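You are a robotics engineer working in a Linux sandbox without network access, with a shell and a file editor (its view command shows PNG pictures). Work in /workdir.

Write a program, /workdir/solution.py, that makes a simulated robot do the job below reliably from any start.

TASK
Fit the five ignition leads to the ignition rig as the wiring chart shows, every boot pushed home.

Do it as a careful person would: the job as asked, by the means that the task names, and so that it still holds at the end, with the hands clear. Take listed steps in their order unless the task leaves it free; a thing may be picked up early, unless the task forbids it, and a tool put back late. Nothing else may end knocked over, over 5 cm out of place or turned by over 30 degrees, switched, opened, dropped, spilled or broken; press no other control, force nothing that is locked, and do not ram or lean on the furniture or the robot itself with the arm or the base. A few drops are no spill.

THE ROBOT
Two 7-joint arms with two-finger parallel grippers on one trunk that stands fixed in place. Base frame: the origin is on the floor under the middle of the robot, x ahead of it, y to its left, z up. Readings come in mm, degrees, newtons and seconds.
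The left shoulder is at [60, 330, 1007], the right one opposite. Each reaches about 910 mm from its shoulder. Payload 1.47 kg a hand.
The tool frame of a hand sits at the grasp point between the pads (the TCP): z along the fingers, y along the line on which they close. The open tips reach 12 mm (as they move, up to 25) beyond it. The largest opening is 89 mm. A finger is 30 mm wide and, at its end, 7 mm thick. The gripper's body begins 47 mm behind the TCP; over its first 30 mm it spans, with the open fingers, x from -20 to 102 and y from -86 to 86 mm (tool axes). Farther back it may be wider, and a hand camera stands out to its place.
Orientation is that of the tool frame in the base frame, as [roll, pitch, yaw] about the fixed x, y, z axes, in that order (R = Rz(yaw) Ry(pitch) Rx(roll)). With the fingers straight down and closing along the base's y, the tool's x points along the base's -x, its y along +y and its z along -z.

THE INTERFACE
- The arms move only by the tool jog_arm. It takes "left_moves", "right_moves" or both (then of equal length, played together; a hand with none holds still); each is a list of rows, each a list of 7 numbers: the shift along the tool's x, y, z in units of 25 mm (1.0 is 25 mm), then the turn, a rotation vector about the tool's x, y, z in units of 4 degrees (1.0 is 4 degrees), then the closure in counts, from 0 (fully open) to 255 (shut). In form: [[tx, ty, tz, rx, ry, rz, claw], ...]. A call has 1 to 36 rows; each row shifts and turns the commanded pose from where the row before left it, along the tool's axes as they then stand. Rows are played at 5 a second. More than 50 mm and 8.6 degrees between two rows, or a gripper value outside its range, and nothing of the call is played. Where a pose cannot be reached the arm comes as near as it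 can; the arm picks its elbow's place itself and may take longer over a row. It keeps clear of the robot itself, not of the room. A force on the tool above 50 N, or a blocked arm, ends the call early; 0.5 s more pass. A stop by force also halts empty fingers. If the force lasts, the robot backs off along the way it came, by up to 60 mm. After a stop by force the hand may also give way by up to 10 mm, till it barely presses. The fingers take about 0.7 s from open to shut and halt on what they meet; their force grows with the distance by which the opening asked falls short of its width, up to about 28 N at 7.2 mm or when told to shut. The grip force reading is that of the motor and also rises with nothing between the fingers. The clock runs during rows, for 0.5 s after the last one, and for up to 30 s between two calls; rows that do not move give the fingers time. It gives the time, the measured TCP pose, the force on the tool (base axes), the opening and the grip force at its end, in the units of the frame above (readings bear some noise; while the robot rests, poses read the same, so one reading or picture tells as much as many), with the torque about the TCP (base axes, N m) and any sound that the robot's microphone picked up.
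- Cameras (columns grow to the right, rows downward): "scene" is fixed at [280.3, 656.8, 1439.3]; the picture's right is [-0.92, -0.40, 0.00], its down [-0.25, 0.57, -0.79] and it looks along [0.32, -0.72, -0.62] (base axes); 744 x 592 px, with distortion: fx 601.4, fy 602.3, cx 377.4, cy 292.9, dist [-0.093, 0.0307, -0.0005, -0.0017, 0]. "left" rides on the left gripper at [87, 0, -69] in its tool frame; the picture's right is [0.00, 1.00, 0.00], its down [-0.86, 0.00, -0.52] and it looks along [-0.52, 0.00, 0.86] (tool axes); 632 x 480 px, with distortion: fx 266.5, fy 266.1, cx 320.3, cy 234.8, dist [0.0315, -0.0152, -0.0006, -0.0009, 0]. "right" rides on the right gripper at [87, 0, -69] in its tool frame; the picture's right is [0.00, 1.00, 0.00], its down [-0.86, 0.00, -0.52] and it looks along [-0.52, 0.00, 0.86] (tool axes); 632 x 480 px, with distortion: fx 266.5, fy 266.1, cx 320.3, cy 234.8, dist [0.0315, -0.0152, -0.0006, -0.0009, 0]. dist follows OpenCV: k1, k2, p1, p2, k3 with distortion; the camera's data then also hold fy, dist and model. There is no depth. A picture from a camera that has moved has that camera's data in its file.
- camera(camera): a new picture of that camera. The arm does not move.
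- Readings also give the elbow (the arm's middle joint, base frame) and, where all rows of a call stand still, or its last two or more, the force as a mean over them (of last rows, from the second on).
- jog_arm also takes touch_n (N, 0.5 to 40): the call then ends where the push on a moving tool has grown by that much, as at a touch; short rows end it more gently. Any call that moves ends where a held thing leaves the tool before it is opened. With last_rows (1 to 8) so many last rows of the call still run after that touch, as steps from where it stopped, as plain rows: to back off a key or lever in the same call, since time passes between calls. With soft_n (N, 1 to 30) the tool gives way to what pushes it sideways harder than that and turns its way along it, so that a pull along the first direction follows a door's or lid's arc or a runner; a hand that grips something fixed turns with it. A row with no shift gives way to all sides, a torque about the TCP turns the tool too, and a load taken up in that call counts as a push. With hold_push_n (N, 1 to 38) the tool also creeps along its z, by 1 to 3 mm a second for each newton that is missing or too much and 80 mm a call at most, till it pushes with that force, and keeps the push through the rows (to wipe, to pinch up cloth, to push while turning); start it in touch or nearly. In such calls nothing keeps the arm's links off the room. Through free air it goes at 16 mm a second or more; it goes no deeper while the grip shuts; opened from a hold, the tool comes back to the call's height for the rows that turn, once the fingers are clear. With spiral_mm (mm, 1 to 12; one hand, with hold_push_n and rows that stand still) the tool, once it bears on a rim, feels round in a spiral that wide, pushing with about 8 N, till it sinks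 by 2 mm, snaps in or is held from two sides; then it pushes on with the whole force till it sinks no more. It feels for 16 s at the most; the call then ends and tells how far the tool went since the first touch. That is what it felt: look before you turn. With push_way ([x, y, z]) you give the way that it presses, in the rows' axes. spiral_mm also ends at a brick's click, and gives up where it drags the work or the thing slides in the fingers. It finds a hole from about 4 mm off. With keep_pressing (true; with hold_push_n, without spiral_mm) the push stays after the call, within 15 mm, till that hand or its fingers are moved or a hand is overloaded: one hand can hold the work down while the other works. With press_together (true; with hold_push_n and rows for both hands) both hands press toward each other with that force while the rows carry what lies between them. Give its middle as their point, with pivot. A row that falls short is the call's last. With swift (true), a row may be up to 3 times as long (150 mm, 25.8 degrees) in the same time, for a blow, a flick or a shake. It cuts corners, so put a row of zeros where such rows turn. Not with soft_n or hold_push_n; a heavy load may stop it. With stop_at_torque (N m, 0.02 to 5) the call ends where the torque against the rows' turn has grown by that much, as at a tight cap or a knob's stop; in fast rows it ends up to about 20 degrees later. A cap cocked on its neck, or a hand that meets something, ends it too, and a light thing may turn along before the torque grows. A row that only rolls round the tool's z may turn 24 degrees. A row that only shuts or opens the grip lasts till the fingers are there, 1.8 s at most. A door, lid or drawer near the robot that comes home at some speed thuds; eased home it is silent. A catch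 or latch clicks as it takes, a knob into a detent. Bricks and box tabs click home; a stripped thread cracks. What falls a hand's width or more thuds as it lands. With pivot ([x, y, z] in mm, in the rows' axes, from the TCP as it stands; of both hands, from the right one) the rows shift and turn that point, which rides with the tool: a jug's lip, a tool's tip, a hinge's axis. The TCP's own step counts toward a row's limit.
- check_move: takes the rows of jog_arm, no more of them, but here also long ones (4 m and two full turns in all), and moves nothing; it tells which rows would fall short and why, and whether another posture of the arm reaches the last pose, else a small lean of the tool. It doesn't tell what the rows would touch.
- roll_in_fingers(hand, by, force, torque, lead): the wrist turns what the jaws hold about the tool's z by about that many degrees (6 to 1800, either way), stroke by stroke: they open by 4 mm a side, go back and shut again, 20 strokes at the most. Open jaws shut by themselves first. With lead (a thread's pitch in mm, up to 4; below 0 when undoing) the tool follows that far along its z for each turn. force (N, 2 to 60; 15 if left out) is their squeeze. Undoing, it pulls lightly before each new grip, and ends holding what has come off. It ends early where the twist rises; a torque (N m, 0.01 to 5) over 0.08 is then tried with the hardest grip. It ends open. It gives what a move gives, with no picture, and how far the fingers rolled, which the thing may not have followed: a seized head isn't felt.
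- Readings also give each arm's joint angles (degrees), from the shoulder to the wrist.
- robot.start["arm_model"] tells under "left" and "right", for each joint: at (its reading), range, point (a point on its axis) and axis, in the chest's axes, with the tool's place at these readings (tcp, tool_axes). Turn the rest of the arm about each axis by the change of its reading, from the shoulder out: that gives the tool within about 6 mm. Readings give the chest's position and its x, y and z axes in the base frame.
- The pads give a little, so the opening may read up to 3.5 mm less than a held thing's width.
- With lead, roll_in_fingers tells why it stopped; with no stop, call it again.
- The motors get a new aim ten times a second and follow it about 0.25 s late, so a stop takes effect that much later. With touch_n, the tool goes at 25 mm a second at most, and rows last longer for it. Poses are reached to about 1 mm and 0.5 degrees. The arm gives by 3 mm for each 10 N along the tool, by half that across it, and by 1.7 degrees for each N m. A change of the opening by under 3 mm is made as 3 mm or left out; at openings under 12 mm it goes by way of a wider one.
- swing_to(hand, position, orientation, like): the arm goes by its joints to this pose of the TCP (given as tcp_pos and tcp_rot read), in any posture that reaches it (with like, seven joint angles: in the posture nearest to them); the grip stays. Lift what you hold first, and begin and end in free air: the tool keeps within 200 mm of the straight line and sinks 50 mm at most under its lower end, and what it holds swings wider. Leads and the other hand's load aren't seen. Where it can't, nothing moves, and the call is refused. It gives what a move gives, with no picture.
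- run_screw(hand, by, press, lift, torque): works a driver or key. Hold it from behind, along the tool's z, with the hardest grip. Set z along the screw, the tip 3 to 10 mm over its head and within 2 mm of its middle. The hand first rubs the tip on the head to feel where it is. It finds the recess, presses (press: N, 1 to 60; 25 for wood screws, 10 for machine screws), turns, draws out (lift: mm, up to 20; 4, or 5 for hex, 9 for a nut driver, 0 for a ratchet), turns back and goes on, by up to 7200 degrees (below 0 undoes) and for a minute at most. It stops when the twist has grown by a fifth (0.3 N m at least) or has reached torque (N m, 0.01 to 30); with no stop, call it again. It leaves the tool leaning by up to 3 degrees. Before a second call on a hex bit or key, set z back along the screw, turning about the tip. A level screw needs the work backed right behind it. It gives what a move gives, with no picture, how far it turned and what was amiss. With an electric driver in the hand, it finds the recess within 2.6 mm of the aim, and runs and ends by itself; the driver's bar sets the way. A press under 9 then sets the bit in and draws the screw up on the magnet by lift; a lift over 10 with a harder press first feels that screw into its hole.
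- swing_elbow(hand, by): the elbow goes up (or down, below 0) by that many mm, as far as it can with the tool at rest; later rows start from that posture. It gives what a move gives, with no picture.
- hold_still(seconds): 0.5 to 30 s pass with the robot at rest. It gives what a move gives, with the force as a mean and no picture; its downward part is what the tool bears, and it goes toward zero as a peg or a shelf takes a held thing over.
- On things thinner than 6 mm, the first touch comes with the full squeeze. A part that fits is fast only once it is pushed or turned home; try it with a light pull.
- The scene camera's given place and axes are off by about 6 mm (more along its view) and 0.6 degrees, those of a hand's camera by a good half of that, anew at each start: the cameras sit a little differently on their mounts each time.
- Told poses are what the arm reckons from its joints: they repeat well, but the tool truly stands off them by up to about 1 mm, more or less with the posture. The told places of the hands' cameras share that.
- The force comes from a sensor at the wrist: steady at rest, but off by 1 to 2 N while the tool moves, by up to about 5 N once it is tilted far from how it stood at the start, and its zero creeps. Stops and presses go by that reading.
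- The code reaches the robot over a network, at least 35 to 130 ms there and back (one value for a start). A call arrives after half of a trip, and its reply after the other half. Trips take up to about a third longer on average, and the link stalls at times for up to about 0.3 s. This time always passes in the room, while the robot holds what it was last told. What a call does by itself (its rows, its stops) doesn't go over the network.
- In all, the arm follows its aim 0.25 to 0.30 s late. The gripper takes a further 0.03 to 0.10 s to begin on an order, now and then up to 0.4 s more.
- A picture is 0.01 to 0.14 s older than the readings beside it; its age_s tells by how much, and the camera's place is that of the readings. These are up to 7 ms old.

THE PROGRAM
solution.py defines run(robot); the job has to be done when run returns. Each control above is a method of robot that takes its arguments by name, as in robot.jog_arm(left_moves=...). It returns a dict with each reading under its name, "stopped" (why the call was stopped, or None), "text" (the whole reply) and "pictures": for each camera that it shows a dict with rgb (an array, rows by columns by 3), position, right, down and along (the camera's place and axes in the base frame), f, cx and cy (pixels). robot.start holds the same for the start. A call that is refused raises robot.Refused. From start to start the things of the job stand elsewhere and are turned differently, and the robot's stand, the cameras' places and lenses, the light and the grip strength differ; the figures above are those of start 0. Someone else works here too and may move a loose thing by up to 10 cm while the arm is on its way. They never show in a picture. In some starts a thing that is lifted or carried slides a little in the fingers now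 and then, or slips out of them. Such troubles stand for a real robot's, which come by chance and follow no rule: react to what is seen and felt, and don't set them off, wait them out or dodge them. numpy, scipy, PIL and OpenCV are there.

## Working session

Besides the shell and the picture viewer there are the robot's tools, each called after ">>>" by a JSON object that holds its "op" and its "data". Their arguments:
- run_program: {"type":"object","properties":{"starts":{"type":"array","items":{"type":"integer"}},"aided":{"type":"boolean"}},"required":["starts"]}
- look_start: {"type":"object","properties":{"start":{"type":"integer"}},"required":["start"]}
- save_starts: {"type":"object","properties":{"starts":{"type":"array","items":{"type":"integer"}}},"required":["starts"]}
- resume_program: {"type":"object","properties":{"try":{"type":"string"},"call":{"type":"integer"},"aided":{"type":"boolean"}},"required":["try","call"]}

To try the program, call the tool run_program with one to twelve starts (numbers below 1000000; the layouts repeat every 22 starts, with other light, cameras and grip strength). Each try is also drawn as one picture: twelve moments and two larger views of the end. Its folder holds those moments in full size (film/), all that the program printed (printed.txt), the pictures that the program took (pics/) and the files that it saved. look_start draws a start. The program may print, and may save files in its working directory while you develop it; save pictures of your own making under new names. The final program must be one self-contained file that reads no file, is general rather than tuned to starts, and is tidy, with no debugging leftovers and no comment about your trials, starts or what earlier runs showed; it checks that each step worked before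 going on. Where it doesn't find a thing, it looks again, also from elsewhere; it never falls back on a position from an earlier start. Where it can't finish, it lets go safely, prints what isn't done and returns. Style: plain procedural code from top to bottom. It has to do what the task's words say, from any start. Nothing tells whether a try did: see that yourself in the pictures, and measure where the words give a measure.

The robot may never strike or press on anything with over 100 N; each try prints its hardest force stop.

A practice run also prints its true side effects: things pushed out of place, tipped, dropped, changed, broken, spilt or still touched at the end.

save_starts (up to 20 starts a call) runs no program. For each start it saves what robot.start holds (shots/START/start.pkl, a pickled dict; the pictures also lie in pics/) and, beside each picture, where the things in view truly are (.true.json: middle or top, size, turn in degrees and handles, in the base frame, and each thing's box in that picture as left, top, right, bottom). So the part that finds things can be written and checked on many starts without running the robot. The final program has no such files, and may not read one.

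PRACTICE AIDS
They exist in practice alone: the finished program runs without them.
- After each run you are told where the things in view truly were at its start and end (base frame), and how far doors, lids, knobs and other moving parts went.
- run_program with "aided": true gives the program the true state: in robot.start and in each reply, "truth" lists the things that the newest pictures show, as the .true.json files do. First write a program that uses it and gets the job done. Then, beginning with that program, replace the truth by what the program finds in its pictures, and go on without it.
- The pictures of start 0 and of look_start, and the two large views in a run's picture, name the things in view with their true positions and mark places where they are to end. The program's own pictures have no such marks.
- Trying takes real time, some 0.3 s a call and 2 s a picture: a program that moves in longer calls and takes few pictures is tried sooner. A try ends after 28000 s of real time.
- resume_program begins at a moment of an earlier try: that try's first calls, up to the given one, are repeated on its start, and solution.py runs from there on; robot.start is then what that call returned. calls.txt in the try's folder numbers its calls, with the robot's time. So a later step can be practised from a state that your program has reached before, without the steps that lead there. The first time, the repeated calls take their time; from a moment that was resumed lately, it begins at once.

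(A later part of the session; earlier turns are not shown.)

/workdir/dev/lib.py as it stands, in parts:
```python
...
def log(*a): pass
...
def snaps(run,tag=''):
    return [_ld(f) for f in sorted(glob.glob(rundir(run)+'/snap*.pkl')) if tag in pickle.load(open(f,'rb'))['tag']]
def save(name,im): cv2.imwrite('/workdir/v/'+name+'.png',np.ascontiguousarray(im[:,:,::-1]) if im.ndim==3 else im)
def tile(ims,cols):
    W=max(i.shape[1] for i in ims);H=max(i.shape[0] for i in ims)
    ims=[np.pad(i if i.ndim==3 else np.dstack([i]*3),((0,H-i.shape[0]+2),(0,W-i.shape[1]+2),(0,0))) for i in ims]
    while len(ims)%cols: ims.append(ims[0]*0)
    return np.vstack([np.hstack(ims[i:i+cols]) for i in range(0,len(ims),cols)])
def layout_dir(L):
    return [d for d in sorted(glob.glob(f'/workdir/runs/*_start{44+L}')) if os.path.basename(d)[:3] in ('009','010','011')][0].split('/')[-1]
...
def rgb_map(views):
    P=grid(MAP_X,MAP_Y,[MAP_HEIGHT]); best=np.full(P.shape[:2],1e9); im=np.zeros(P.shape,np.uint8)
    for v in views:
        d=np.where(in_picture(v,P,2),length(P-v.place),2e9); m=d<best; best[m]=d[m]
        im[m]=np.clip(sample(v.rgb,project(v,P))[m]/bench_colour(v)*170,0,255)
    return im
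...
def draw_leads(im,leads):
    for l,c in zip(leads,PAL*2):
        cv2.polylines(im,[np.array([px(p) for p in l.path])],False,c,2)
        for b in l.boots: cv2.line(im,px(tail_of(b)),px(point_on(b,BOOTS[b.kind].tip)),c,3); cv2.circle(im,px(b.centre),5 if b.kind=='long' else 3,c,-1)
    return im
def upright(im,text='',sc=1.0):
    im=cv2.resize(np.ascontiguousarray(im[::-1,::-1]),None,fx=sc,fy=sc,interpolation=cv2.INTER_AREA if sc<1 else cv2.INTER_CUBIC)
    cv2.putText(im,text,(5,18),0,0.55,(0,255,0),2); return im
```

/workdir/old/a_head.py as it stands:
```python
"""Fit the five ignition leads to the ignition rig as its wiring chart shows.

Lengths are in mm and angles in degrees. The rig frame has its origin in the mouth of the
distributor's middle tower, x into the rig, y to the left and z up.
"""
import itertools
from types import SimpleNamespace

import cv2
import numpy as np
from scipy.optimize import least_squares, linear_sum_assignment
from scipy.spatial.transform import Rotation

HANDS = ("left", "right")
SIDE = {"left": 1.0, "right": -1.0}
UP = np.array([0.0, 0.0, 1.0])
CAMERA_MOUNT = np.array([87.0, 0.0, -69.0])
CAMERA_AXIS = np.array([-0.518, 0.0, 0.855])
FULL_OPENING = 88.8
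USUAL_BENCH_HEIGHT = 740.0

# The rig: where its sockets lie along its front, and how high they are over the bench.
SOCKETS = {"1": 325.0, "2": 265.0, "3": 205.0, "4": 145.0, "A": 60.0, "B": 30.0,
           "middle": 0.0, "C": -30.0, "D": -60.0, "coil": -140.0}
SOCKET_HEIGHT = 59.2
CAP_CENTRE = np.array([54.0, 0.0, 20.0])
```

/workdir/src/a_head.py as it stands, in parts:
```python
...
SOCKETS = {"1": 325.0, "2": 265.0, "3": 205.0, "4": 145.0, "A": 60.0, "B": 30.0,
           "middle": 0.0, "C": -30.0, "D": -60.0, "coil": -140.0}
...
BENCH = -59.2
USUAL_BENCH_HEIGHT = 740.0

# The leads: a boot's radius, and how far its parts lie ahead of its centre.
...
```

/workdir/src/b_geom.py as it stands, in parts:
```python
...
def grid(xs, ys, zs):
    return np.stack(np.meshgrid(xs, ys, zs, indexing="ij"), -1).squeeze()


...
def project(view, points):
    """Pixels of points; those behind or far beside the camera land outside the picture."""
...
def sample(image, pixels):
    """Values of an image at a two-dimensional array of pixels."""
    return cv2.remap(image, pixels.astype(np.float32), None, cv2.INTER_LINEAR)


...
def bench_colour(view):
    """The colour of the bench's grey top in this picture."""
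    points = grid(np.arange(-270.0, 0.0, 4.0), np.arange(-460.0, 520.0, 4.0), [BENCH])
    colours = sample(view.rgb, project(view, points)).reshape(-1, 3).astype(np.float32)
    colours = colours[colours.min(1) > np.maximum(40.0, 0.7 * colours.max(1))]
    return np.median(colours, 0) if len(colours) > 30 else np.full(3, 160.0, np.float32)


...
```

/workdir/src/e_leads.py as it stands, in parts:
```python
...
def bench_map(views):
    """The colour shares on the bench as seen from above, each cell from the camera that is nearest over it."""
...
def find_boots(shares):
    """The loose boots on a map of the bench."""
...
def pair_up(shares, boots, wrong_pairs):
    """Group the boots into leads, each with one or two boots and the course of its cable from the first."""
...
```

```bash
cd /workdir && cat src/c_rig.py src/d_chart.py src/z_dev.py
```

```text
# ---------------------------------------------------------------- seeing the rig

def find_cap(view):
    """Where the rig's origin lies, judged by the distributor's round orange cap; None if that is not in view."""
    points = grid(np.arange(-240.0, 260.0, 3.0), np.arange(-340.0, 360.0, 3.0), [CAP_CENTRE[2]])
    red, green, blue = np.moveaxis(sample(view.rgb, project(view, points)) / bench_colour(view), -1, 0)
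    orange = (red > 1.3 * green) & (red < 3.3 * green) & (red > 0.55) & (green < 1.9 * blue)
    x, y = np.mgrid[-63:64:3, -63:64:3]
    cap, around = np.hypot(x, y) < 38, (np.hypot(x, y) > 48) & (np.hypot(x, y) < 63) & (x > -10)
    score = cv2.filter2D(orange.astype(np.float32), -1, (cap / cap.sum() - around / around.sum()).astype(np.float32))
    return points[np.unravel_index(score.argmax(), score.shape)] - CAP_CENTRE if score.max() > 0.5 else None


def ring_match(view, socket, reach, cell):
    """How well the light ring round a socket's mouth fits at shifts (y, z) of up to reach."""
    inner, outer = (6.1, 7.4) if socket.isdigit() else (4.0, 5.2)
    half, shifts = int((outer + 2.5) / cell), int(reach / cell)
    radius = np.hypot(*np.mgrid[-half:half + 1, -half:half + 1]) * cell
    disc = (radius < outer + 2.5).astype(np.float32)
    pattern = blurred(np.select([radius < inner, radius < outer], [0.1, 1.0], 0.3), 0.45 / cell)
    pattern = disc * (pattern - np.average(pattern, weights=disc))
    span = np.arange(-half - shifts, half + shifts + 1) * cell
    patch = sample(view.rgb, project(view, grid([0.0], SOCKETS[socket] + span, span)))
    grey = np.sqrt(patch[..., 1:].astype(np.float32).mean(-1) + 5.0)
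    product, total, squares = (cv2.matchTemplate(image, kernel, cv2.TM_CCORR) for image, kernel in
                               ((grey, pattern / np.linalg.norm(pattern)), (grey, disc), (grey * grey, disc)))
    return product / np.sqrt(np.maximum(squares - total * total / disc.sum(), 0.02 * disc.sum()))


def best_shift(match, cell):
    peak = np.array(np.unravel_index(match.argmax(), match.shape))
    return np.r_[0.0, (peak - (len(match) - 1) / 2) * cell]


def find_rings(picture, error, rig, depths, headings=(0.0,)):
    """Pixels of the socket rings in a picture, and the rig's pose as this picture alone suggests it."""
    sockets = [s for s in SOCKETS if in_picture(view_of(picture, error, rig), mouth(s), 25)]
    if not sockets:
        return {}, rig
    best, best_rig = -1.0, rig
    for depth, heading in itertools.product(depths, headings):
        trial = compose(rig, (depth * AHEAD, turn_about_z(heading)))
        view = view_of(picture, error, trial)
        total = sum(np.maximum(cv2.dilate(ring_match(view, s, 22.0, 0.6), np.ones((3, 3))), 0) ** 3 for s in sockets)
        if total.max() > best:
            best, best_rig = total.max(), compose(trial, (best_shift(total, 0.6), np.eye(3)))
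    view, rings = view_of(picture, error, best_rig), {}
    for socket in sockets:
        match = ring_match(view, socket, 3.0, 0.2)
        if match.max() > 0.72 and np.abs(best_shift(match, 0.2)).max() < 2.9:
            rings[socket] = project(view, mouth(socket) + best_shift(match, 0.2))
    return rings, best_rig


def adjust(job, sightings):
    """Fit the rig's pose and the cameras' mounting errors to the rings seen. Gives the usual miss in pixels."""
    spread = np.tile([4.0, 4.0, 6.0, 0.4, 0.4, 0.4], 2)

    def misses(x):
        rows = []
        for hand, picture, rings in sightings:
            view = view_of(picture, x[4:10] if hand == "left" else x[10:], (x[:3], turn_about_z(x[3])))
            rows += [project(view, mouth(s)) - pixel for s, pixel in rings.items()]
        return np.r_[np.ravel(rows) / 0.5, x[4:] / spread]

    start = np.r_[job.rig[0], heading_of(job.rig[1] @ AHEAD), job.camera_error["left"], job.camera_error["right"]]
    fit = least_squares(misses, start, loss="soft_l1", f_scale=1.5)
    job.rig = fit.x[:3], turn_about_z(fit.x[3])
    job.camera_error = {"left": fit.x[4:10], "right": fit.x[10:]}
    return 0.5 * float(np.median(np.abs(fit.fun[:-12])))


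def wiring_in(view):
    """The pairs (tower, cylinder) that the chart's red wires join, or None if they cannot be made out.

    Each wire drops from a cylinder, runs level and rises to a tower, so the order of the level stretches'
    left ends gives their cylinders and that of their right ends their towers.
    """
    cell = 0.5
    wall = grid([270.0], np.arange(380.0, -150.0, -cell), np.arange(130.0, -70.0, -cell)).transpose(1, 0, 2)
    red, green, blue = np.moveaxis(sample(view.rgb, project(view, wall)) / bench_colour(view), -1, 0).astype(np.float32)
    paper = cv2.morphologyEx(blue, cv2.MORPH_CLOSE, np.ones((15, 1)))
    ink = (paper > 0.75) & (green < 0.85 * paper) & (red > 1.25 * green) & (green < 1.3 * blue)
    level = cv2.morphologyEx(ink.astype(np.uint8), cv2.MORPH_OPEN, np.ones((1, 15)))
    level = cv2.morphologyEx(level, cv2.MORPH_CLOSE, np.ones((1, 27)))
    boxes = cv2.connectedComponentsWithStats(level)[2][1:] * cell
    wires = [(x, x + width) for x, y, width, height, _ in boxes
             if width > 45 and height < 4 + 0.1 * width
             and ink[int(y / cell):int((y + height) / cell), int(x / cell):int((x + width) / cell)].any(0).mean() > 0.85]
    save('dbg', (level * 155 + ink * 100).astype(np.uint8)) if 'save' in globals() else None  #DEV
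    if len(wires) != 4:
        return None
    lefts, rights = np.array(wires).T
    if np.diff(np.r_[np.sort(lefts), np.sort(rights)]).min() < 6.0:
        return None
    return [("ABCD"[np.sum(rights < right)], "1234"[np.sum(lefts < left)]) for left, right in wires]


def log(*a):
    with open('log.txt', 'a') as f:
        print(*a, file=f)


def trace(job, tag, hand, goal=None):
    r = job.reading
    extra = [l for l in r['text'].split('\n') if not l.startswith(('t:', 'left', 'right', 'chest', 'stopped'))]
    off = '' if goal is None else 'off %.1f' % np.linalg.norm(np.array(r[hand + '_tcp_pos']) - goal[0])
    log('  ', tag, r['t'], hand[0], r[hand + '_tcp_pos'], r[hand + '_tcp_rot'], off, 'F', r[hand + '_contact_force'], 'w', r[hand + '_width'],
          'j7', r[hand + '_joint angles'][6], (r['stopped'] or '')[:140], extra or '')


def keep(job, hand, reply):
    import pickle, sys
    job.count = getattr(job, 'count', 0) + 1
    f = sys._getframe(2); names = []
    while f is not None and len(names) < 4:
        names.append(f.f_code.co_name); f = f.f_back
    p = dict(reply['pictures'][hand]); p['rgb'] = cv2.imencode('.png', p['rgb'])[1]
    pickle.dump(dict(cam=hand, picture=p, truth=reply.get('truth'), reading={k: v for k, v in job.reading.items() if k not in ('pictures', 'truth')},
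                     error=job.camera_error[hand], rig=None if job.rig is None else (job.rig.origin, job.rig.heading),
                     tag=getattr(job, 'tag', '') + ' '.join(names)), open('snap%03d.pkl' % job.count, 'wb'))
    log('   snap', job.count, hand, names[:3])
```

```bash
cd /workdir && cat src/e_leads.py
```

```text
# ---------------------------------------------------------------- seeing the leads

def bench_map(views):
    """The colour shares on the bench as seen from above, each cell from the camera that is nearest over it."""
    points = grid(MAP_X, MAP_Y, [MAP_HEIGHT])
    shares, nearest = np.zeros(points.shape[:2] + (4,), np.float32), np.full(points.shape[:2], np.inf)
    for view in views:
        distance = np.where(in_picture(view, points, 2), length(points - view.place), np.inf)
        shares[distance < nearest] = sample(view.shares, project(view, points))[distance < nearest]
        nearest = np.minimum(distance, nearest)
    return shares


def cells_of(points):
    """Row and column of points on the map of the bench."""
    return (np.clip(np.rint(points[..., 0] - MAP_X[0]), 0, len(MAP_X) - 1).astype(int),
            np.clip(np.rint(points[..., 1] - MAP_Y[0]), 0, len(MAP_Y) - 1).astype(int))


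def patch_mean(image, centres, headings, alongs, acrosses):
    """The mean of a map over points that are laid out along and across each heading from its centre."""
    offsets = grid(alongs, acrosses, [0.0]).reshape(-1, 3)
    points = (centres[..., None, :] + offsets[:, :1] * direction(headings)[..., None, :]
              + offsets[:, 1:2] * direction(headings + 90.0)[..., None, :])
    return image[cells_of(points)].mean(-1)


def boot_scores(shares, kind, centres, headings):
    """How much the map looks like a boot of this kind at each place, up to about 1."""
    size, brown, cable = BOOTS[kind], shares[..., BROWN], shares[..., RED] + shares[..., BLUE]
    body = np.linspace(size.rear + 2, size.front - 2, 7)
    nose = np.linspace(size.front + 3, size.front + 10, 3)
    neck = np.linspace(size.tail + 2, size.rear - 5, 2)
    brass = patch_mean(shares[..., BRASS], centres, headings, nose, [-1.5, 1.5])
    return (0.55 * patch_mean(brown, centres, headings, body, np.linspace(2.5 - size.radius, size.radius - 2.5, 3))
            + 0.12 * patch_mean(brown, centres, headings, neck, [-1.5, 1.5])
            + 0.18 * patch_mean(cable, centres, headings, size.tail - np.array([3.0, 6.0, 10.0]), [-1.0, 1.0])
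            + 0.15 * (brass if kind == "short" else 1.0 - 2.0 * brass)
            - 0.25 * patch_mean(brown, centres, headings, nose, [-4.0, 0.0, 4.0])
            - 0.15 * patch_mean(brown, centres, headings, neck, [-7.5, 7.5])
            - 0.3 * patch_mean(brown, centres, headings, body, [-size.radius - 2.5, size.radius + 2.5]))


def find_boots(shares):
    """The loose boots on a map of the bench."""
    points = grid(MAP_X, MAP_Y, [MAP_HEIGHT])
    solid = (cv2.blur(shares[..., BROWN], (9, 9)) > 0.4) & (cv2.blur(shares[..., BROWN], (51, 51)) < 0.7)
    solid &= (points[..., 0] < 5.0) | (points[..., 1] < -190.0) | (points[..., 1] > 395.0)
    centres, headings = points[::2, ::2][solid[::2, ::2]], np.arange(-180.0, 180.0, 6.0)
    scores = np.array([[boot_scores(shares, kind, centres, np.full(len(centres), heading)) for heading in headings]
                       for kind in BOOTS])
    boots = []
    while scores.size and scores.max() > 0.62:
        kind, heading, centre = np.unravel_index(scores.argmax(), scores.shape)
        boot = SimpleNamespace(kind=list(BOOTS)[kind], centre=centres[centre].copy(), heading=headings[heading], pitch=0.0)
        boot.centre[2] = BENCH + BOOTS[boot.kind].radius
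        behind = BOOTS[boot.kind].tail - np.arange(2.0, 9.0)
        boot.colour = max(CHANNEL, key=lambda colour: patch_mean(
            shares[..., CHANNEL[colour]], boot.centre, boot.heading, behind, [-1.0, 1.0]))
        boot.score = scores.max()  #DEV
        boots.append(boot)
        along, across, _ = ((centres - boot.centre) @ turn_about_z(boot.heading)).T
        scores[..., (along > BOOTS[boot.kind].tail) & (along < BOOTS[boot.kind].tip) & (np.abs(across) < 11)] = 0.0
    return boots


def point_on(boot, along):
    return boot.centre + along * direction(boot.heading, boot.pitch)


def tail_of(boot):
    return point_on(boot, BOOTS[boot.kind].tail)


def trace_cable(shares, boot, others):
    """Follow a boot's cable over the map. Gives the cheapest way (cost, points) to each other boot, and to none."""
    step, wanted = 6.0, CABLE_LENGTH[boot.colour]
    own = blurred(shares[..., CHANNEL[boot.colour]], 1.3)
    toll = (1.0 - own) * (1.0 - 0.6 * np.clip(blurred(shares.sum(-1), 1.3) - own, 0.0, 1.0))
    bends = np.array([0.0, -5.0, 5.0, -11.0, 11.0, -19.0, 19.0])
    paths, headings, costs = tail_of(boot)[None, None], np.array([boot.heading + 180.0]), np.zeros(1)
    ways = [(np.inf, None)] * len(others)
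    for count in range(1, int(wanted / step) + 7):
        headings = (headings[:, None] + bends).ravel()
        ends = np.repeat(paths[:, -1], len(bends), 0) + step * direction(headings)
        costs = (costs[:, None] + (bends / 30.0) ** 2).ravel() + toll[cells_of(ends)]
        order = np.argsort(costs)
        states = np.c_[ends[:, :2] / 3.0, headings / 12.0].round() @ [1e6, 1e3, 1.0]
        keep = order[np.sort(np.unique(states[order], return_index=True)[1])[:1000]]
        paths = np.concatenate([paths[keep // len(bends)], ends[keep, None]], 1)
        headings, costs = headings[keep], costs[keep]
        for index, other in enumerate(others):
            totals = (costs + ((count * step - wanted) / 8.0) ** 2 + (length(paths[:, -1] - tail_of(other)) / 5.0) ** 2
                      + (wrap(headings - other.heading) / 25.0) ** 2)
            if totals.min() < ways[index][0]:
                ways[index] = totals.min(), paths[totals.argmin()]
        if count == int(wanted / step):
            open_way = costs[0], paths[0]
    return ways, open_way


def pair_up(shares, boots, wrong_pairs):
    """Group the boots into leads, each with one or two boots and the course of its cable from the first."""
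    red = [boot for boot in boots if boot.colour == "red"]
    blue = sorted((boot for boot in boots if boot.colour == "blue"), key=lambda boot: -boot.centre[1])
    leads = []
    for firsts, seconds in (([b for b in red if b.kind == "long"], [b for b in red if b.kind == "short"]), (blue[:1], blue[1:2])):
        traced = [trace_cable(shares, boot, seconds) for boot in firsts]
        costs = np.full((len(firsts), len(seconds)), 60.0)
        for row, column in np.ndindex(costs.shape):
            pair = np.array([firsts[row].centre, seconds[column].centre])
            if all(length(pair - wrong).max() > 15.0 for wrong in wrong_pairs):
                costs[row, column] = min(traced[row][0][column][0], 60.0)
        partners = {row: column for row, column in zip(*linear_sum_assignment(costs)) if costs[row, column] < 60.0}
        for row, boot in enumerate(firsts):
            ends = [boot, seconds[partners[row]]] if row in partners else [boot]
            cost, path = traced[row][0][partners[row]] if row in partners else traced[row][1]
            leads.append(SimpleNamespace(colour=boot.colour, boots=ends, path=path, cost=cost))
        for column, boot in enumerate(seconds):
            if column not in partners.values():
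                cost, path = trace_cable(shares, boot, [])[1]
                leads.append(SimpleNamespace(colour=boot.colour, boots=[boot], path=path, cost=cost))
    return leads


def outline(view, boot):
    """Points just inside and just outside a boot's outline as this view sees it, and the colour that lies inside."""
    size, axis = BOOTS[boot.kind], direction(boot.heading, boot.pitch)
    across = unit(np.cross(axis, view.place - boot.centre))
    facing = np.cross(across, axis)
    sides = [(along, size.radius - 0.5, BROWN) for along in np.linspace(size.rear + 2, size.front - 2, 8)]
    sides += [(size.tail + 2.5, 4.0, BROWN), (size.tail + 6.0, 4.3, BROWN)]
    arcs = [(size.front, size.radius - 0.5, angle, 1.0, BROWN) for angle in np.radians([-50, -33, -17, 0, 17, 33, 50])]
    arcs += [(size.tail, CABLE_RADIUS, angle, -1.0, BROWN) for angle in np.radians([-40, -20, 0, 20, 40])]
    rows = [(along * axis + sign * radius * across, sign * across, colour) for along, radius, colour in sides for sign in (-1, 1)]
    rows += [(along * axis + radius * (np.cos(angle) * facing + np.sin(angle) * across), sign * axis, colour)
             for along, radius, angle, sign, colour in arcs]
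    points, normals, colours = map(np.array, zip(*rows))
    return boot.centre + points - 1.2 * normals, boot.centre + points + 1.2 * normals, colours


def refine_boot(views, boot):
    """The boot's pose that fits its outline best in all these views, with the quality of that fit up to 1."""
    def placed(x):
        return SimpleNamespace(kind=boot.kind, colour=boot.colour, centre=boot.centre + x[:3],
                               heading=boot.heading + 2.0 * x[3], pitch=boot.pitch + 2.0 * x[4])

    def misfit(x, images):
        total = 0.0
        for view, image in zip(views, images):
            inside, outside, _ = outline(view, placed(x))
            values = sample(image, project(view, np.stack([inside, outside])))
            total += np.mean(values[0] - values[1]) / len(views)
        return 0.0005 * (x[2] ** 2 + x[4] ** 2) - total

    x = np.zeros(5)
    for sigma, reach in ((3.0, 3.0), (0.8, 1.0)):
        images = [blurred(view.shares[..., BROWN], sigma) for view in views]
        fit = minimize(misfit, x, args=(images,), method="Nelder-Mead",
                       options={"initial_simplex": np.vstack([x, x + reach * np.eye(5)]), "xatol": 0.05, "fatol": 0.001})
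        x = fit.x
    return placed(x), -fit.fun
```

```bash
cd /workdir && cat old/d_move.py old/e_setup.py dev/lib.py dev/t16.py
```

```text
# ---------------------------------------------------------------- moving the arms

def measured_pose(job, hand):
    rotation = Rotation.from_euler("xyz", job.reading[hand + "_tcp_rot"], degrees=True)
    return np.array(job.reading[hand + "_tcp_pos"], float), rotation.as_matrix()


def force_on(job, hand):
    return np.array(job.reading[hand + "_contact_force"], float)


def claw_counts(opening):
    return float(np.clip(255.0 * (1.0 - opening / FULL_OPENING), 0.0, 255.0))


def rows_between(start, goal, shares, claw):
    """Rows that lead along a straight line from one pose to another, one row between two shares."""
    turn = Rotation.from_matrix(start[1].T @ goal[1]).as_rotvec()
    rows = []
    for a, b in zip(shares[:-1], shares[1:]):
        axes = start[1] @ Rotation.from_rotvec(turn * a).as_matrix()
        shift = axes.T @ (goal[0] - start[0]) * (b - a) / 25.0
        rows.append([float(v) for v in (*shift, *(np.degrees(turn) * (b - a) / 4.0), claw)])
    return rows


def angle_between(axes, other):
    return float(np.degrees(Rotation.from_matrix(axes.T @ other).magnitude()))


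def move(job, goals, step=45.0, turn=8.0, rest=0, **options):
    """Move hands together to their goals (place, axes). True if they all got there."""
    count = max(max(np.linalg.norm(goal[0] - job.aim[hand][0]) / step, angle_between(job.aim[hand][1], goal[1]) / turn)
                for hand, goal in goals.items())
    weights = np.r_[0.4, np.ones(int(np.ceil(count))), 0.4] if count > 1 else np.ones(1)
    shares = np.r_[0.0, np.cumsum(weights) / weights.sum(), np.ones(rest)]
    rows = {hand: rows_between(job.aim[hand], goal, shares, claw_counts(job.opening[hand]))
            for hand, goal in goals.items()}
    for first in range(0, len(shares) - 1, 36):
        job.reading = job.robot.jog_arm(**{hand + "_moves": rows[hand][first:first + 36] for hand in rows}, **options)
        if job.reading["stopped"]:
            break
    arrived = not job.reading["stopped"]
    for hand, goal in goals.items():
        place, axes = measured_pose(job, hand)
        if job.reading["stopped"] or np.linalg.norm(place - goal[0]) > 6 or angle_between(axes, goal[1]) > 3:
            job.aim[hand] = (place, axes)
            arrived = False
        else:
            lag = Rotation.from_matrix(goal[1].T @ axes).as_rotvec()
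            job.aim[hand] = (goal[0] + 0.3 * (place - goal[0]), goal[1] @ Rotation.from_rotvec(0.3 * lag).as_matrix())
        trace(job, "move", hand, goal)  #DEV
    return arrived


def take_picture(job, hand):
    reply = job.robot.camera(camera=hand)
    keep(job, hand, reply)  #DEV
    return reply["pictures"][hand]


def look(job, hand):
    return view_of(take_picture(job, hand), job.camera_error[hand])


def pose_looking_at(target, axes, distance):
    """The tool pose whose camera has the target in the middle of its picture."""
    return target - axes @ (CAMERA_MOUNT + distance * CAMERA_AXIS), axes


# ---------------------------------------------------------------- getting to know the place

def resting_pose(job, hand):
    """High over the bench, to the hand's own side."""
    place = from_rig(job.rig, [-205.0, 100.0 + 330.0 * SIDE[hand], 0.0])
    return pose_with_camera_at(place + 271.0 * UP, tool_axes(job.rig.heading, -8.0))


def pose_with_camera_at(place, axes):
    return place - axes @ CAMERA_MOUNT, axes


def find_rig(job):
    """Find the distributor from above and make sure of it by the rings of its towers."""
    move(job, {"left": (np.array([420.0, 380.0, 1020.0]), tool_axes(0.0))})
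    for x, y in ((520.0, -70.0), (560.0, -250.0), (560.0, 80.0), (640.0, -100.0), (440.0, -100.0)):
        move(job, {"right": (np.array([x, y, 1030.0]), tool_axes(0.0, 20.0))}, rest=1)
        guess = distributor_guess(look(job, "right"))
        if guess is None:
            continue
        rig = SimpleNamespace(origin=guess, heading=0.0)
        move(job, {"right": pose_looking_at(mouth_of(rig, "C"), tool_axes(0.0, 22.0), 205.0)}, rest=2)
        picture = take_picture(job, "right")
        rings, rig = find_rings(view_of(picture, np.zeros(6)), rig, np.arange(-20, 21, 2.5), np.arange(-9, 10, 3))
        log('guess', guess, rig, list(rings))  #DEV
        if len(rings) >= 4:
            job.rig = rig
            return [("right", picture, rings)]
    raise Stuck("the ignition rig was not found")


def calibrate(job, sightings):
    """Look at the sockets from several sides with each hand; this places the rig and the cameras exactly."""
    for hand, along in (("right", -30.0), ("left", 235.0)):
        side, good = SIDE[hand], 0
        views = [(0, 12, 25 * side, 195), (0, 38, 0, 150), (25 * side, 25, 0, 165), (0, 12, -22 * side, 200),
                 (0, 8, 0, 185), (12 * side, 30, 15 * side, 180), (0, 25, -12 * side, 180), (0, 20, 0, 175)]
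        for heading, lean, roll, distance in views:
            axes = tool_axes(job.rig.heading + heading, lean, roll)
            move(job, {hand: pose_looking_at(from_rig(job.rig, [0.0, along, 0.0]), axes, distance)}, rest=2)
            picture = take_picture(job, hand)
            rings, _ = find_rings(view_of(picture, job.camera_error[hand]), job.rig, np.arange(-12, 13, 2))
            if len(rings) >= 3:
                sightings.append((hand, picture, rings))
                good += 1
                miss = adjust(job, sightings)
                log(hand, list(rings), round(miss, 2), job.rig.origin.round(1), round(job.rig.heading, 2), job.camera_error[hand].round(2))  #DEV
                if good >= 5 and miss < 0.6:
                    break
        move(job, {hand: resting_pose(job, hand)})
        if good < 3:
            raise Stuck(f"the {hand} hand's camera does not see the rig's sockets")

import sys,glob,pickle,os,time
sys.path.insert(0,'/workdir/dev')
import numpy as np,cv2
np.set_printoptions(precision=2,suppress=True,linewidth=170)
for _f in sorted(glob.glob('/workdir/src/[a-y]_*.py')):
    exec(compile(open(_f).read(),_f,'exec'),globals())
def trace(*a,**k): pass
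def log(*a): pass
def keep_picture(*a,**k): pass
def rundir(run): return sorted(glob.glob(f'/workdir/runs/{run}'))[-1]
def snap(run,n): return _ld(f'{rundir(run)}/snap{n:03d}.pkl')
def _ld(f):
    r=pickle.load(open(f,'rb')); r['picture']['rgb']=cv2.imdecode(r['picture']['rgb'],1); r['file']=f
    if r['rig'] is None: r['rig']=(np.array([640.,-65,798]),0.)
    if np.ndim(r['rig'][1])==0: r['rig']=(r['rig'][0],turn_about_z(r['rig'][1]))
    v=r['view']=view_of(r['picture'],r['error'],r['rig']); v.shares=colour_shares(v.rgb,bench_colour(v))
    t=r.get('truth'); r['things']=(t['things'] if isinstance(t,dict) else t) or []
    for t in r['things']:
        if 'centre' in t: t['c']=relative(r['rig'],(np.array(t['centre'],float),np.eye(3)))[0]
    return r
def snaps(run,tag=''):
    return [_ld(f) for f in sorted(glob.glob(rundir(run)+'/snap*.pkl')) if tag in pickle.load(open(f,'rb'))['tag']]
def save(name,im): cv2.imwrite('/workdir/v/'+name+'.png',np.ascontiguousarray(im[:,:,::-1]) if im.ndim==3 else im)
def tile(ims,cols):
    W=max(i.shape[1] for i in ims);H=max(i.shape[0] for i in ims)
    ims=[np.pad(i if i.ndim==3 else np.dstack([i]*3),((0,H-i.shape[0]+2),(0,W-i.shape[1]+2),(0,0))) for i in ims]
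    while len(ims)%cols: ims.append(ims[0]*0)
    return np.vstack([np.hstack(ims[i:i+cols]) for i in range(0,len(ims),cols)])
def layout_dir(L):
    return [d for d in sorted(glob.glob(f'/workdir/runs/*_start{44+L}')) if os.path.basename(d)[:3] in ('009','010','011')][0].split('/')[-1]
def truth_boots(ss):
    return list({tuple(t['centre']):t for s in ss for t in s['things'] if 'boot' in t['name']}.values())
def rgb_map(views):
    P=grid(MAP_X,MAP_Y,[MAP_HEIGHT]); best=np.full(P.shape[:2],1e9); im=np.zeros(P.shape,np.uint8)
    for v in views:
        d=np.where(in_picture(v,P,2),length(P-v.place),2e9); m=d<best; best[m]=d[m]
        im[m]=np.clip(sample(v.rgb,project(v,P))[m]/bench_colour(v)*170,0,255)
    return im
def px(p): return (int(round(p[1]-MAP_Y[0])),int(round(p[0]-MAP_X[0])))
PAL=[(0,255,0),(255,255,0),(0,255,255),(255,0,255),(255,255,255),(0,0,0),(255,140,0),(120,0,255),(0,120,0),(0,0,120)]
def draw_leads(im,leads):
    for l,c in zip(leads,PAL*2):
        cv2.polylines(im,[np.array([px(p) for p in l.path])],False,c,2)
        for b in l.boots: cv2.line(im,px(tail_of(b)),px(point_on(b,BOOTS[b.kind].tip)),c,3); cv2.circle(im,px(b.centre),5 if b.kind=='long' else 3,c,-1)
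    return im
def upright(im,text='',sc=1.0):
    im=cv2.resize(np.ascontiguousarray(im[::-1,::-1]),None,fx=sc,fy=sc,interpolation=cv2.INTER_AREA if sc<1 else cv2.INTER_CUBIC)
    cv2.putText(im,text,(5,18),0,0.55,(0,255,0),2); return im
from lib import *
ims=[]
for L in range(22):
    s=snaps(layout_dir(L),'chart')[0]; v=s['view']
    w=wiring_in(v); print(L,w and sorted(w))
    if L in (0,5,8,14,17,18) or w is None:
        wall=grid([270.0], np.arange(380.0, -150.0, -.5), np.arange(130.0, -70.0, -.5)).transpose(1, 0, 2)
        ims+=[cv2.resize(i,None,fx=.45,fy=.45,interpolation=cv2.INTER_AREA) for i in (sample(v.rgb,project(v,wall)),cv2.imread('/workdir/v/dbg.png'))]
save('m3',tile(ims[:24],4))
```

View /workdir/start0/pics/000_scene.png

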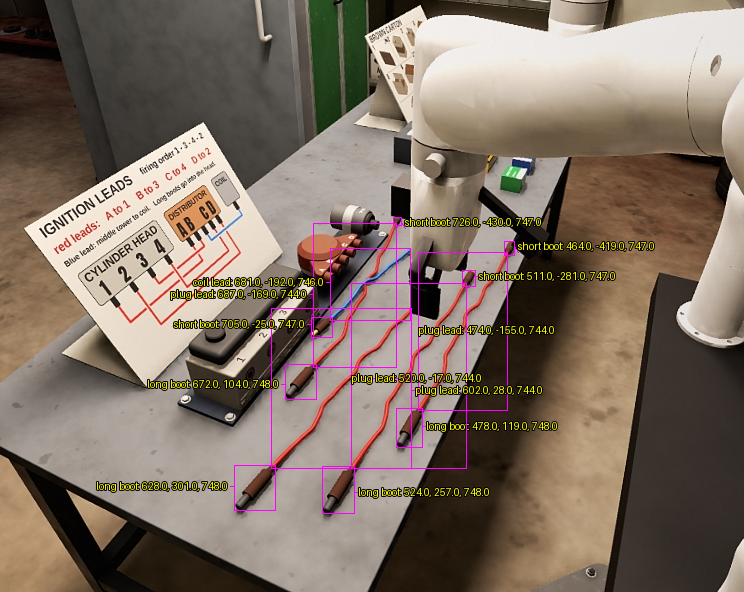

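```bash
cd /workdir && cat > dev/t17.py <<'EOF'
from lib import *
ims=[]
for L in (0,5,7,9,10,15):
    s=snaps(layout_dir(L),'chart')[0]; v=s['view']
    ims.append(upright(v.rgb,str(L),1.0))
    print(L,v.place,[ (t['name'],t.get('c'),t.get('size'),t.get('turn')) for t in s['things'] if 'chart' in t['name']])
save('m3',tile(ims,3))
EOF
cd dev && python t17.py
```

```text
0 [-70.11 110.78 186.21] [('wiring chart', array([268.59, 168.08,  75.04]), [420.0, 193.0, 265.0], None)]
5 [-66.57 107.09 186.9 ] [('wiring chart', array([266.59,  69.59,  75.04]), [420.0, 193.0, 265.0], None)]
7 [-75.52 109.07 190.3 ] [('wiring chart', array([255.73,  -9.58,  75.44]), [420.0, 193.0, 265.0], None)]
9 [-66.87 108.97 188.  ] [('wiring chart', array([258.7 , 151.71,  75.19]), [420.0, 193.0, 265.0], None)]
10 [-78.87 111.98 186.25] [('wiring chart', array([253.96, 197.07,  74.84]), [420.0, 193.0, 265.0], None)]
15 [-72.72 112.46 186.28] [('wiring chart', array([238.32,  94.68,  74.94]), [420.0, 193.0, 265.0], None)]
```

View /workdir/v/m3.png

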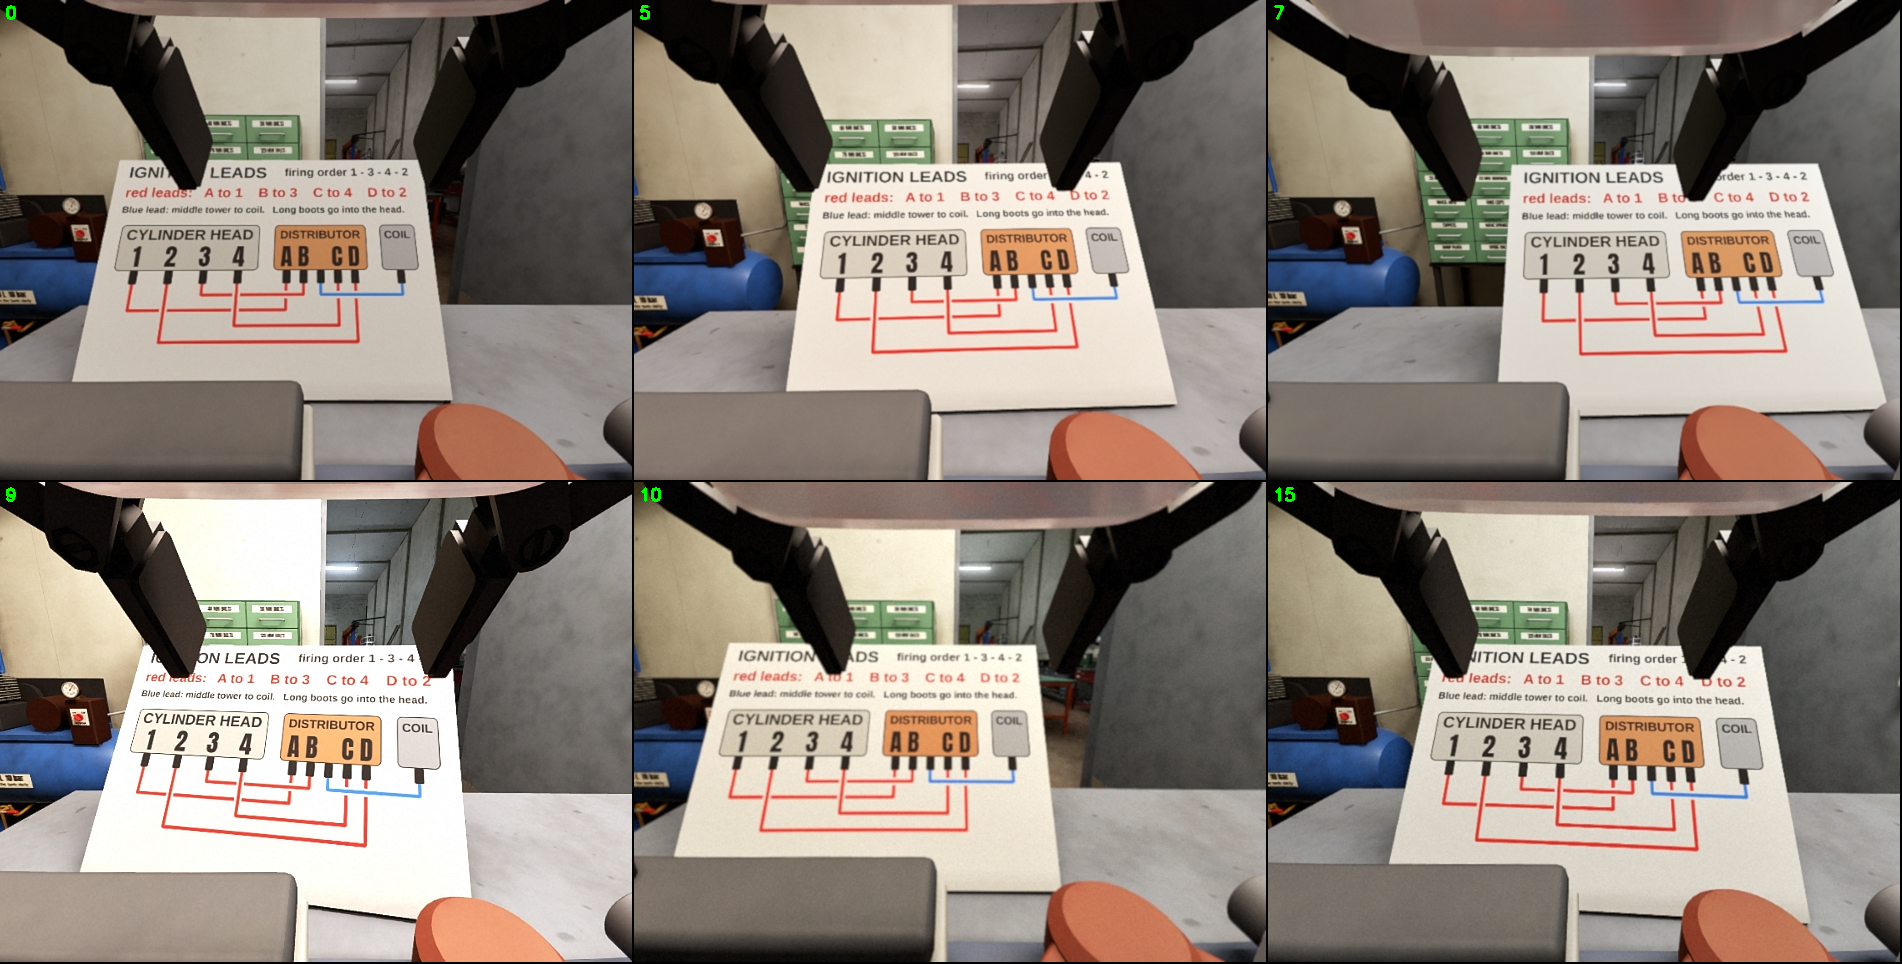

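```bash
cd /workdir && cat > src/d_chart.py <<'EOF'


def level_stretches(view, heading):
    """The ends (left, right) of the level red lines on a chart that stands behind the rig, turned by heading."""
    cell = 0.5
    sheet = grid([0.0], np.arange(380.0, -380.0, -cell), np.arange(80.0, -170.0, -cell)).transpose(1, 0, 2)
    axes = Rotation.from_euler("ZY", [heading, CHART_LEAN], degrees=True).as_matrix()
    pixels = project(view, CHART_CENTRE + sheet @ axes.T)
    red, green, blue = np.moveaxis(sample(view.rgb, pixels) / bench_colour(view), -1, 0).astype(np.float32)
    paper = cv2.morphologyEx(blue, cv2.MORPH_CLOSE, np.ones((15, 1)))
    ink = (paper > 0.7) & (green < 0.85 * paper) & (red > 1.25 * green) & (green < 1.3 * blue)
    level = cv2.morphologyEx(ink.astype(np.uint8), cv2.MORPH_OPEN, np.ones((1, 17)))
    level = cv2.morphologyEx(level, cv2.MORPH_CLOSE, np.ones((1, 29)))
    if 'save' in globals(): save('dbg%d' % heading, (level * 155 + ink * 100).astype(np.uint8))  #DEV
    return [(x * cell, (x + width) * cell) for x, y, width, height, _ in cv2.connectedComponentsWithStats(level)[2][1:]
            if width * cell > 45 and height < 10 + 0.08 * width and ink[y:y + height, x:x + width].any(0).mean() > 0.85]


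def wiring_in(view):
    """The pairs (tower, cylinder) that the chart's red wires join, or None if they cannot be made out.

    Each wire drops from a cylinder, runs level and rises to a tower. The chart is drawn to scale, so the ends
    of the level stretches have to be spaced like the sockets.
    """
    places = np.array([SOCKETS[socket] for socket in "1234ABCD"])
    for heading in (0.0, 7.0, -7.0, 14.0, -14.0):
        wires = level_stretches(view, heading)
        if len(wires) != 4:
            continue
        ends = np.sort(np.ravel(wires))
        miss = np.abs(np.polyval(np.polyfit(ends, places, 1), ends) - places).max()
        pairs = ["1234ABCD"[np.sum(ends < right)] + "1234ABCD"[np.sum(ends < left)] for left, right in wires]
        log('chart', heading, round(miss, 1), pairs)  #DEV
        if miss < 6.0 and all(tower.isalpha() and cylinder.isdigit() for tower, cylinder in pairs):
            return sorted(map(tuple, pairs))
    return None
EOF
python - <<'EOF'
import re
p='/workdir/src/a_head.py'
s=open(p).read()
s=s.replace("USUAL_BENCH_HEIGHT = 740.0\n","CHART_CENTRE, CHART_LEAN = np.array([260.0, 100.0, 75.0]), 22.0\nUSUAL_BENCH_HEIGHT = 740.0\n")
open(p,'w').write(s)
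EOF
cat > dev/t16.py <<'EOF'
from lib import *
import lib
lib.log=lambda *a: print('   ',*a)
ims=[]
for L in range(22):
    s=snaps(layout_dir(L),'chart')[0]; v=s['view']
    w=wiring_in(v); print(L,w)
    if L in (0,9,15,7) or w is None:
        ims+=[cv2.resize(i,None,fx=.4,fy=.4,interpolation=cv2.INTER_AREA) for i in (cv2.imread('/workdir/v/dbg0.png'),)]
save('m3',tile(ims[:24],3))
EOF
cd dev && time python t16.py
```

```text
    chart 0.0 3.0 ['B3', 'A1', 'C4', 'D2']
0 [('A', '1'), ('B', '3'), ('C', '4'), ('D', '2')]
    chart 0.0 4.1 ['B3', 'A1', 'C4', 'D2']
1 [('A', '1'), ('B', '3'), ('C', '4'), ('D', '2')]
    chart 0.0 3.4 ['B3', 'A1', 'C4', 'D2']
2 [('A', '1'), ('B', '3'), ('C', '4'), ('D', '2')]
    chart 0.0 2.7 ['B3', 'A1', 'C4', 'D2']
3 [('A', '1'), ('B', '3'), ('C', '4'), ('D', '2')]
    chart 0.0 4.5 ['B3', 'A1', 'C4', 'D2']
4 [('A', '1'), ('B', '3'), ('C', '4'), ('D', '2')]
    chart 0.0 3.1 ['B3', 'A1', 'C4', 'D2']
5 [('A', '1'), ('B', '3'), ('C', '4'), ('D', '2')]
    chart 0.0 3.1 ['B3', 'A1', 'C4', 'D2']
6 [('A', '1'), ('B', '3'), ('C', '4'), ('D', '2')]
    chart 7.0 6.0 ['B3', 'A1', 'C4', 'D2']
7 None
    chart 0.0 5.0 ['B3', 'A1', 'C4', 'D2']
8 [('A', '1'), ('B', '3'), ('C', '4'), ('D', '2')]
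    chart -7.0 3.9 ['B3', 'A1', 'C4', 'D2']
9 [('A', '1'), ('B', '3'), ('C', '4'), ('D', '2')]
    chart 0.0 3.5 ['B3', 'A1', 'C4', 'D2']
10 [('A', '1'), ('B', '3'), ('C', '4'), ('D', '2')]
    chart -7.0 3.5 ['B3', 'A1', 'C4', 'D2']
11 [('A', '1'), ('B', '3'), ('C', '4'), ('D', '2')]
    chart 0.0 3.9 ['B3', 'A1', 'C4', 'D2']
12 [('A', '1'), ('B', '3'), ('C', '4'), ('D', '2')]
    chart 0.0 2.9 ['B3', 'A1', 'C4', 'D2']
13 [('A', '1'), ('B', '3'), ('C', '4'), ('D', '2')]
    chart 0.0 3.8 ['B3', 'A1', 'C4', 'D2']
14 [('A', '1'), ('B', '3'), ('C', '4'), ('D', '2')]
    chart 0.0 3.2 ['B3', 'A1', 'C4', 'D2']
15 [('A', '1'), ('B', '3'), ('C', '4'), ('D', '2')]
    chart 0.0 4.8 ['B3', 'A1', 'C4', 'D2']
16 [('A', '1'), ('B', '3'), ('C', '4'), ('D', '2')]
    chart 0.0 3.3 ['B3', 'A1', 'C4', 'D2']
17 [('A', '1'), ('B', '3'), ('C', '4'), ('D', '2')]
    chart -7.0 1.6 ['B3', 'A1', 'C4', 'D2']
18 [('A', '1'), ('B', '3'), ('C', '4'), ('D', '2')]
    chart 0.0 4.7 ['B3', 'A1', 'C4', 'D2']
19 [('A', '1'), ('B', '3'), ('C', '4'), ('D', '2')]
    chart 0.0 3.0 ['B3', 'A1', 'C4', 'D2']
20 [('A', '1'), ('B', '3'), ('C', '4'), ('D', '2')]
    chart 0.0 4.0 ['B3', 'A1', 'C4', 'D2']
21 [('A', '1'), ('B', '3'), ('C', '4'), ('D', '2')]
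real	0m4.753s
user	0m4.370s
sys	0m0.646s
```

```bash
cd /workdir && sed -i 's/if miss < 6.0 and all/if miss < 9.0 and all/' src/d_chart.py && cat dev/t14.py && cat > dev/t18.py <<'EOF'
from lib import *
out={}
ims=[]
for L in range(22):
    ss=snaps(layout_dir(L),'survey'); views=[s['view'] for s in ss]
    sh=bench_map(views); boots=find_boots(sh); leads=pair_up(sh,boots,[])
    out[L]=dict(rig=ss[0]['rig'],shares=sh.astype(np.float16),leads=leads,rgb=rgb_map(views))
    im=draw_leads(out[L]['rgb'].copy(),leads)
    ims.append(upright(im,'%d x%d y%d'%(L,*ss[0]['rig'][0][:2]),0.55))
pickle.dump(out,open('/workdir/dev/layouts.pkl','wb'))
save('m3',tile(ims,3))
EOF
cd dev && time python t18.py
```

```text
from lib import *
ims=[]
for L in range(22):
    ss=snaps(layout_dir(L),'survey'); views=[s['view'] for s in ss]; T=truth_boots(ss)
    t0=time.time(); m=bench_map(views); t1=time.time(); boots=find_boots(m); t2=time.time(); leads=pair_up(m,boots,[]); t3=time.time()
    err=[]
    for t in T:
        b=min(boots,key=lambda b:length(b.centre-t['c']))
        err.append((length(b.centre[:2]-t['c'][:2]),abs(wrap(2*(b.heading-t['yaw']-90)))/2,b.kind==t['name'].split()[0]))
    err=np.array(err)
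    print(L,len(T),len(boots),'pos',np.sort(err[:,0])[-2:],'head',np.sort(err[:,1])[-2:],'kinds',int(err[:,2].sum()),'score',np.sort([b.score for b in boots])[:2],'cost',[(round(l.cost),len(l.path)*6-6) for l in leads],'%.1f %.1f %.1f'%(t1-t0,t2-t1,t3-t2))
    ims.append(upright(draw_leads(rgb_map(views),leads),f'L{L}',0.57))
save('m1',tile(ims[:12],3)); save('m2',tile(ims[12:],3))
real	1m24.811s
user	1m20.931s
sys	0m4.515s
```

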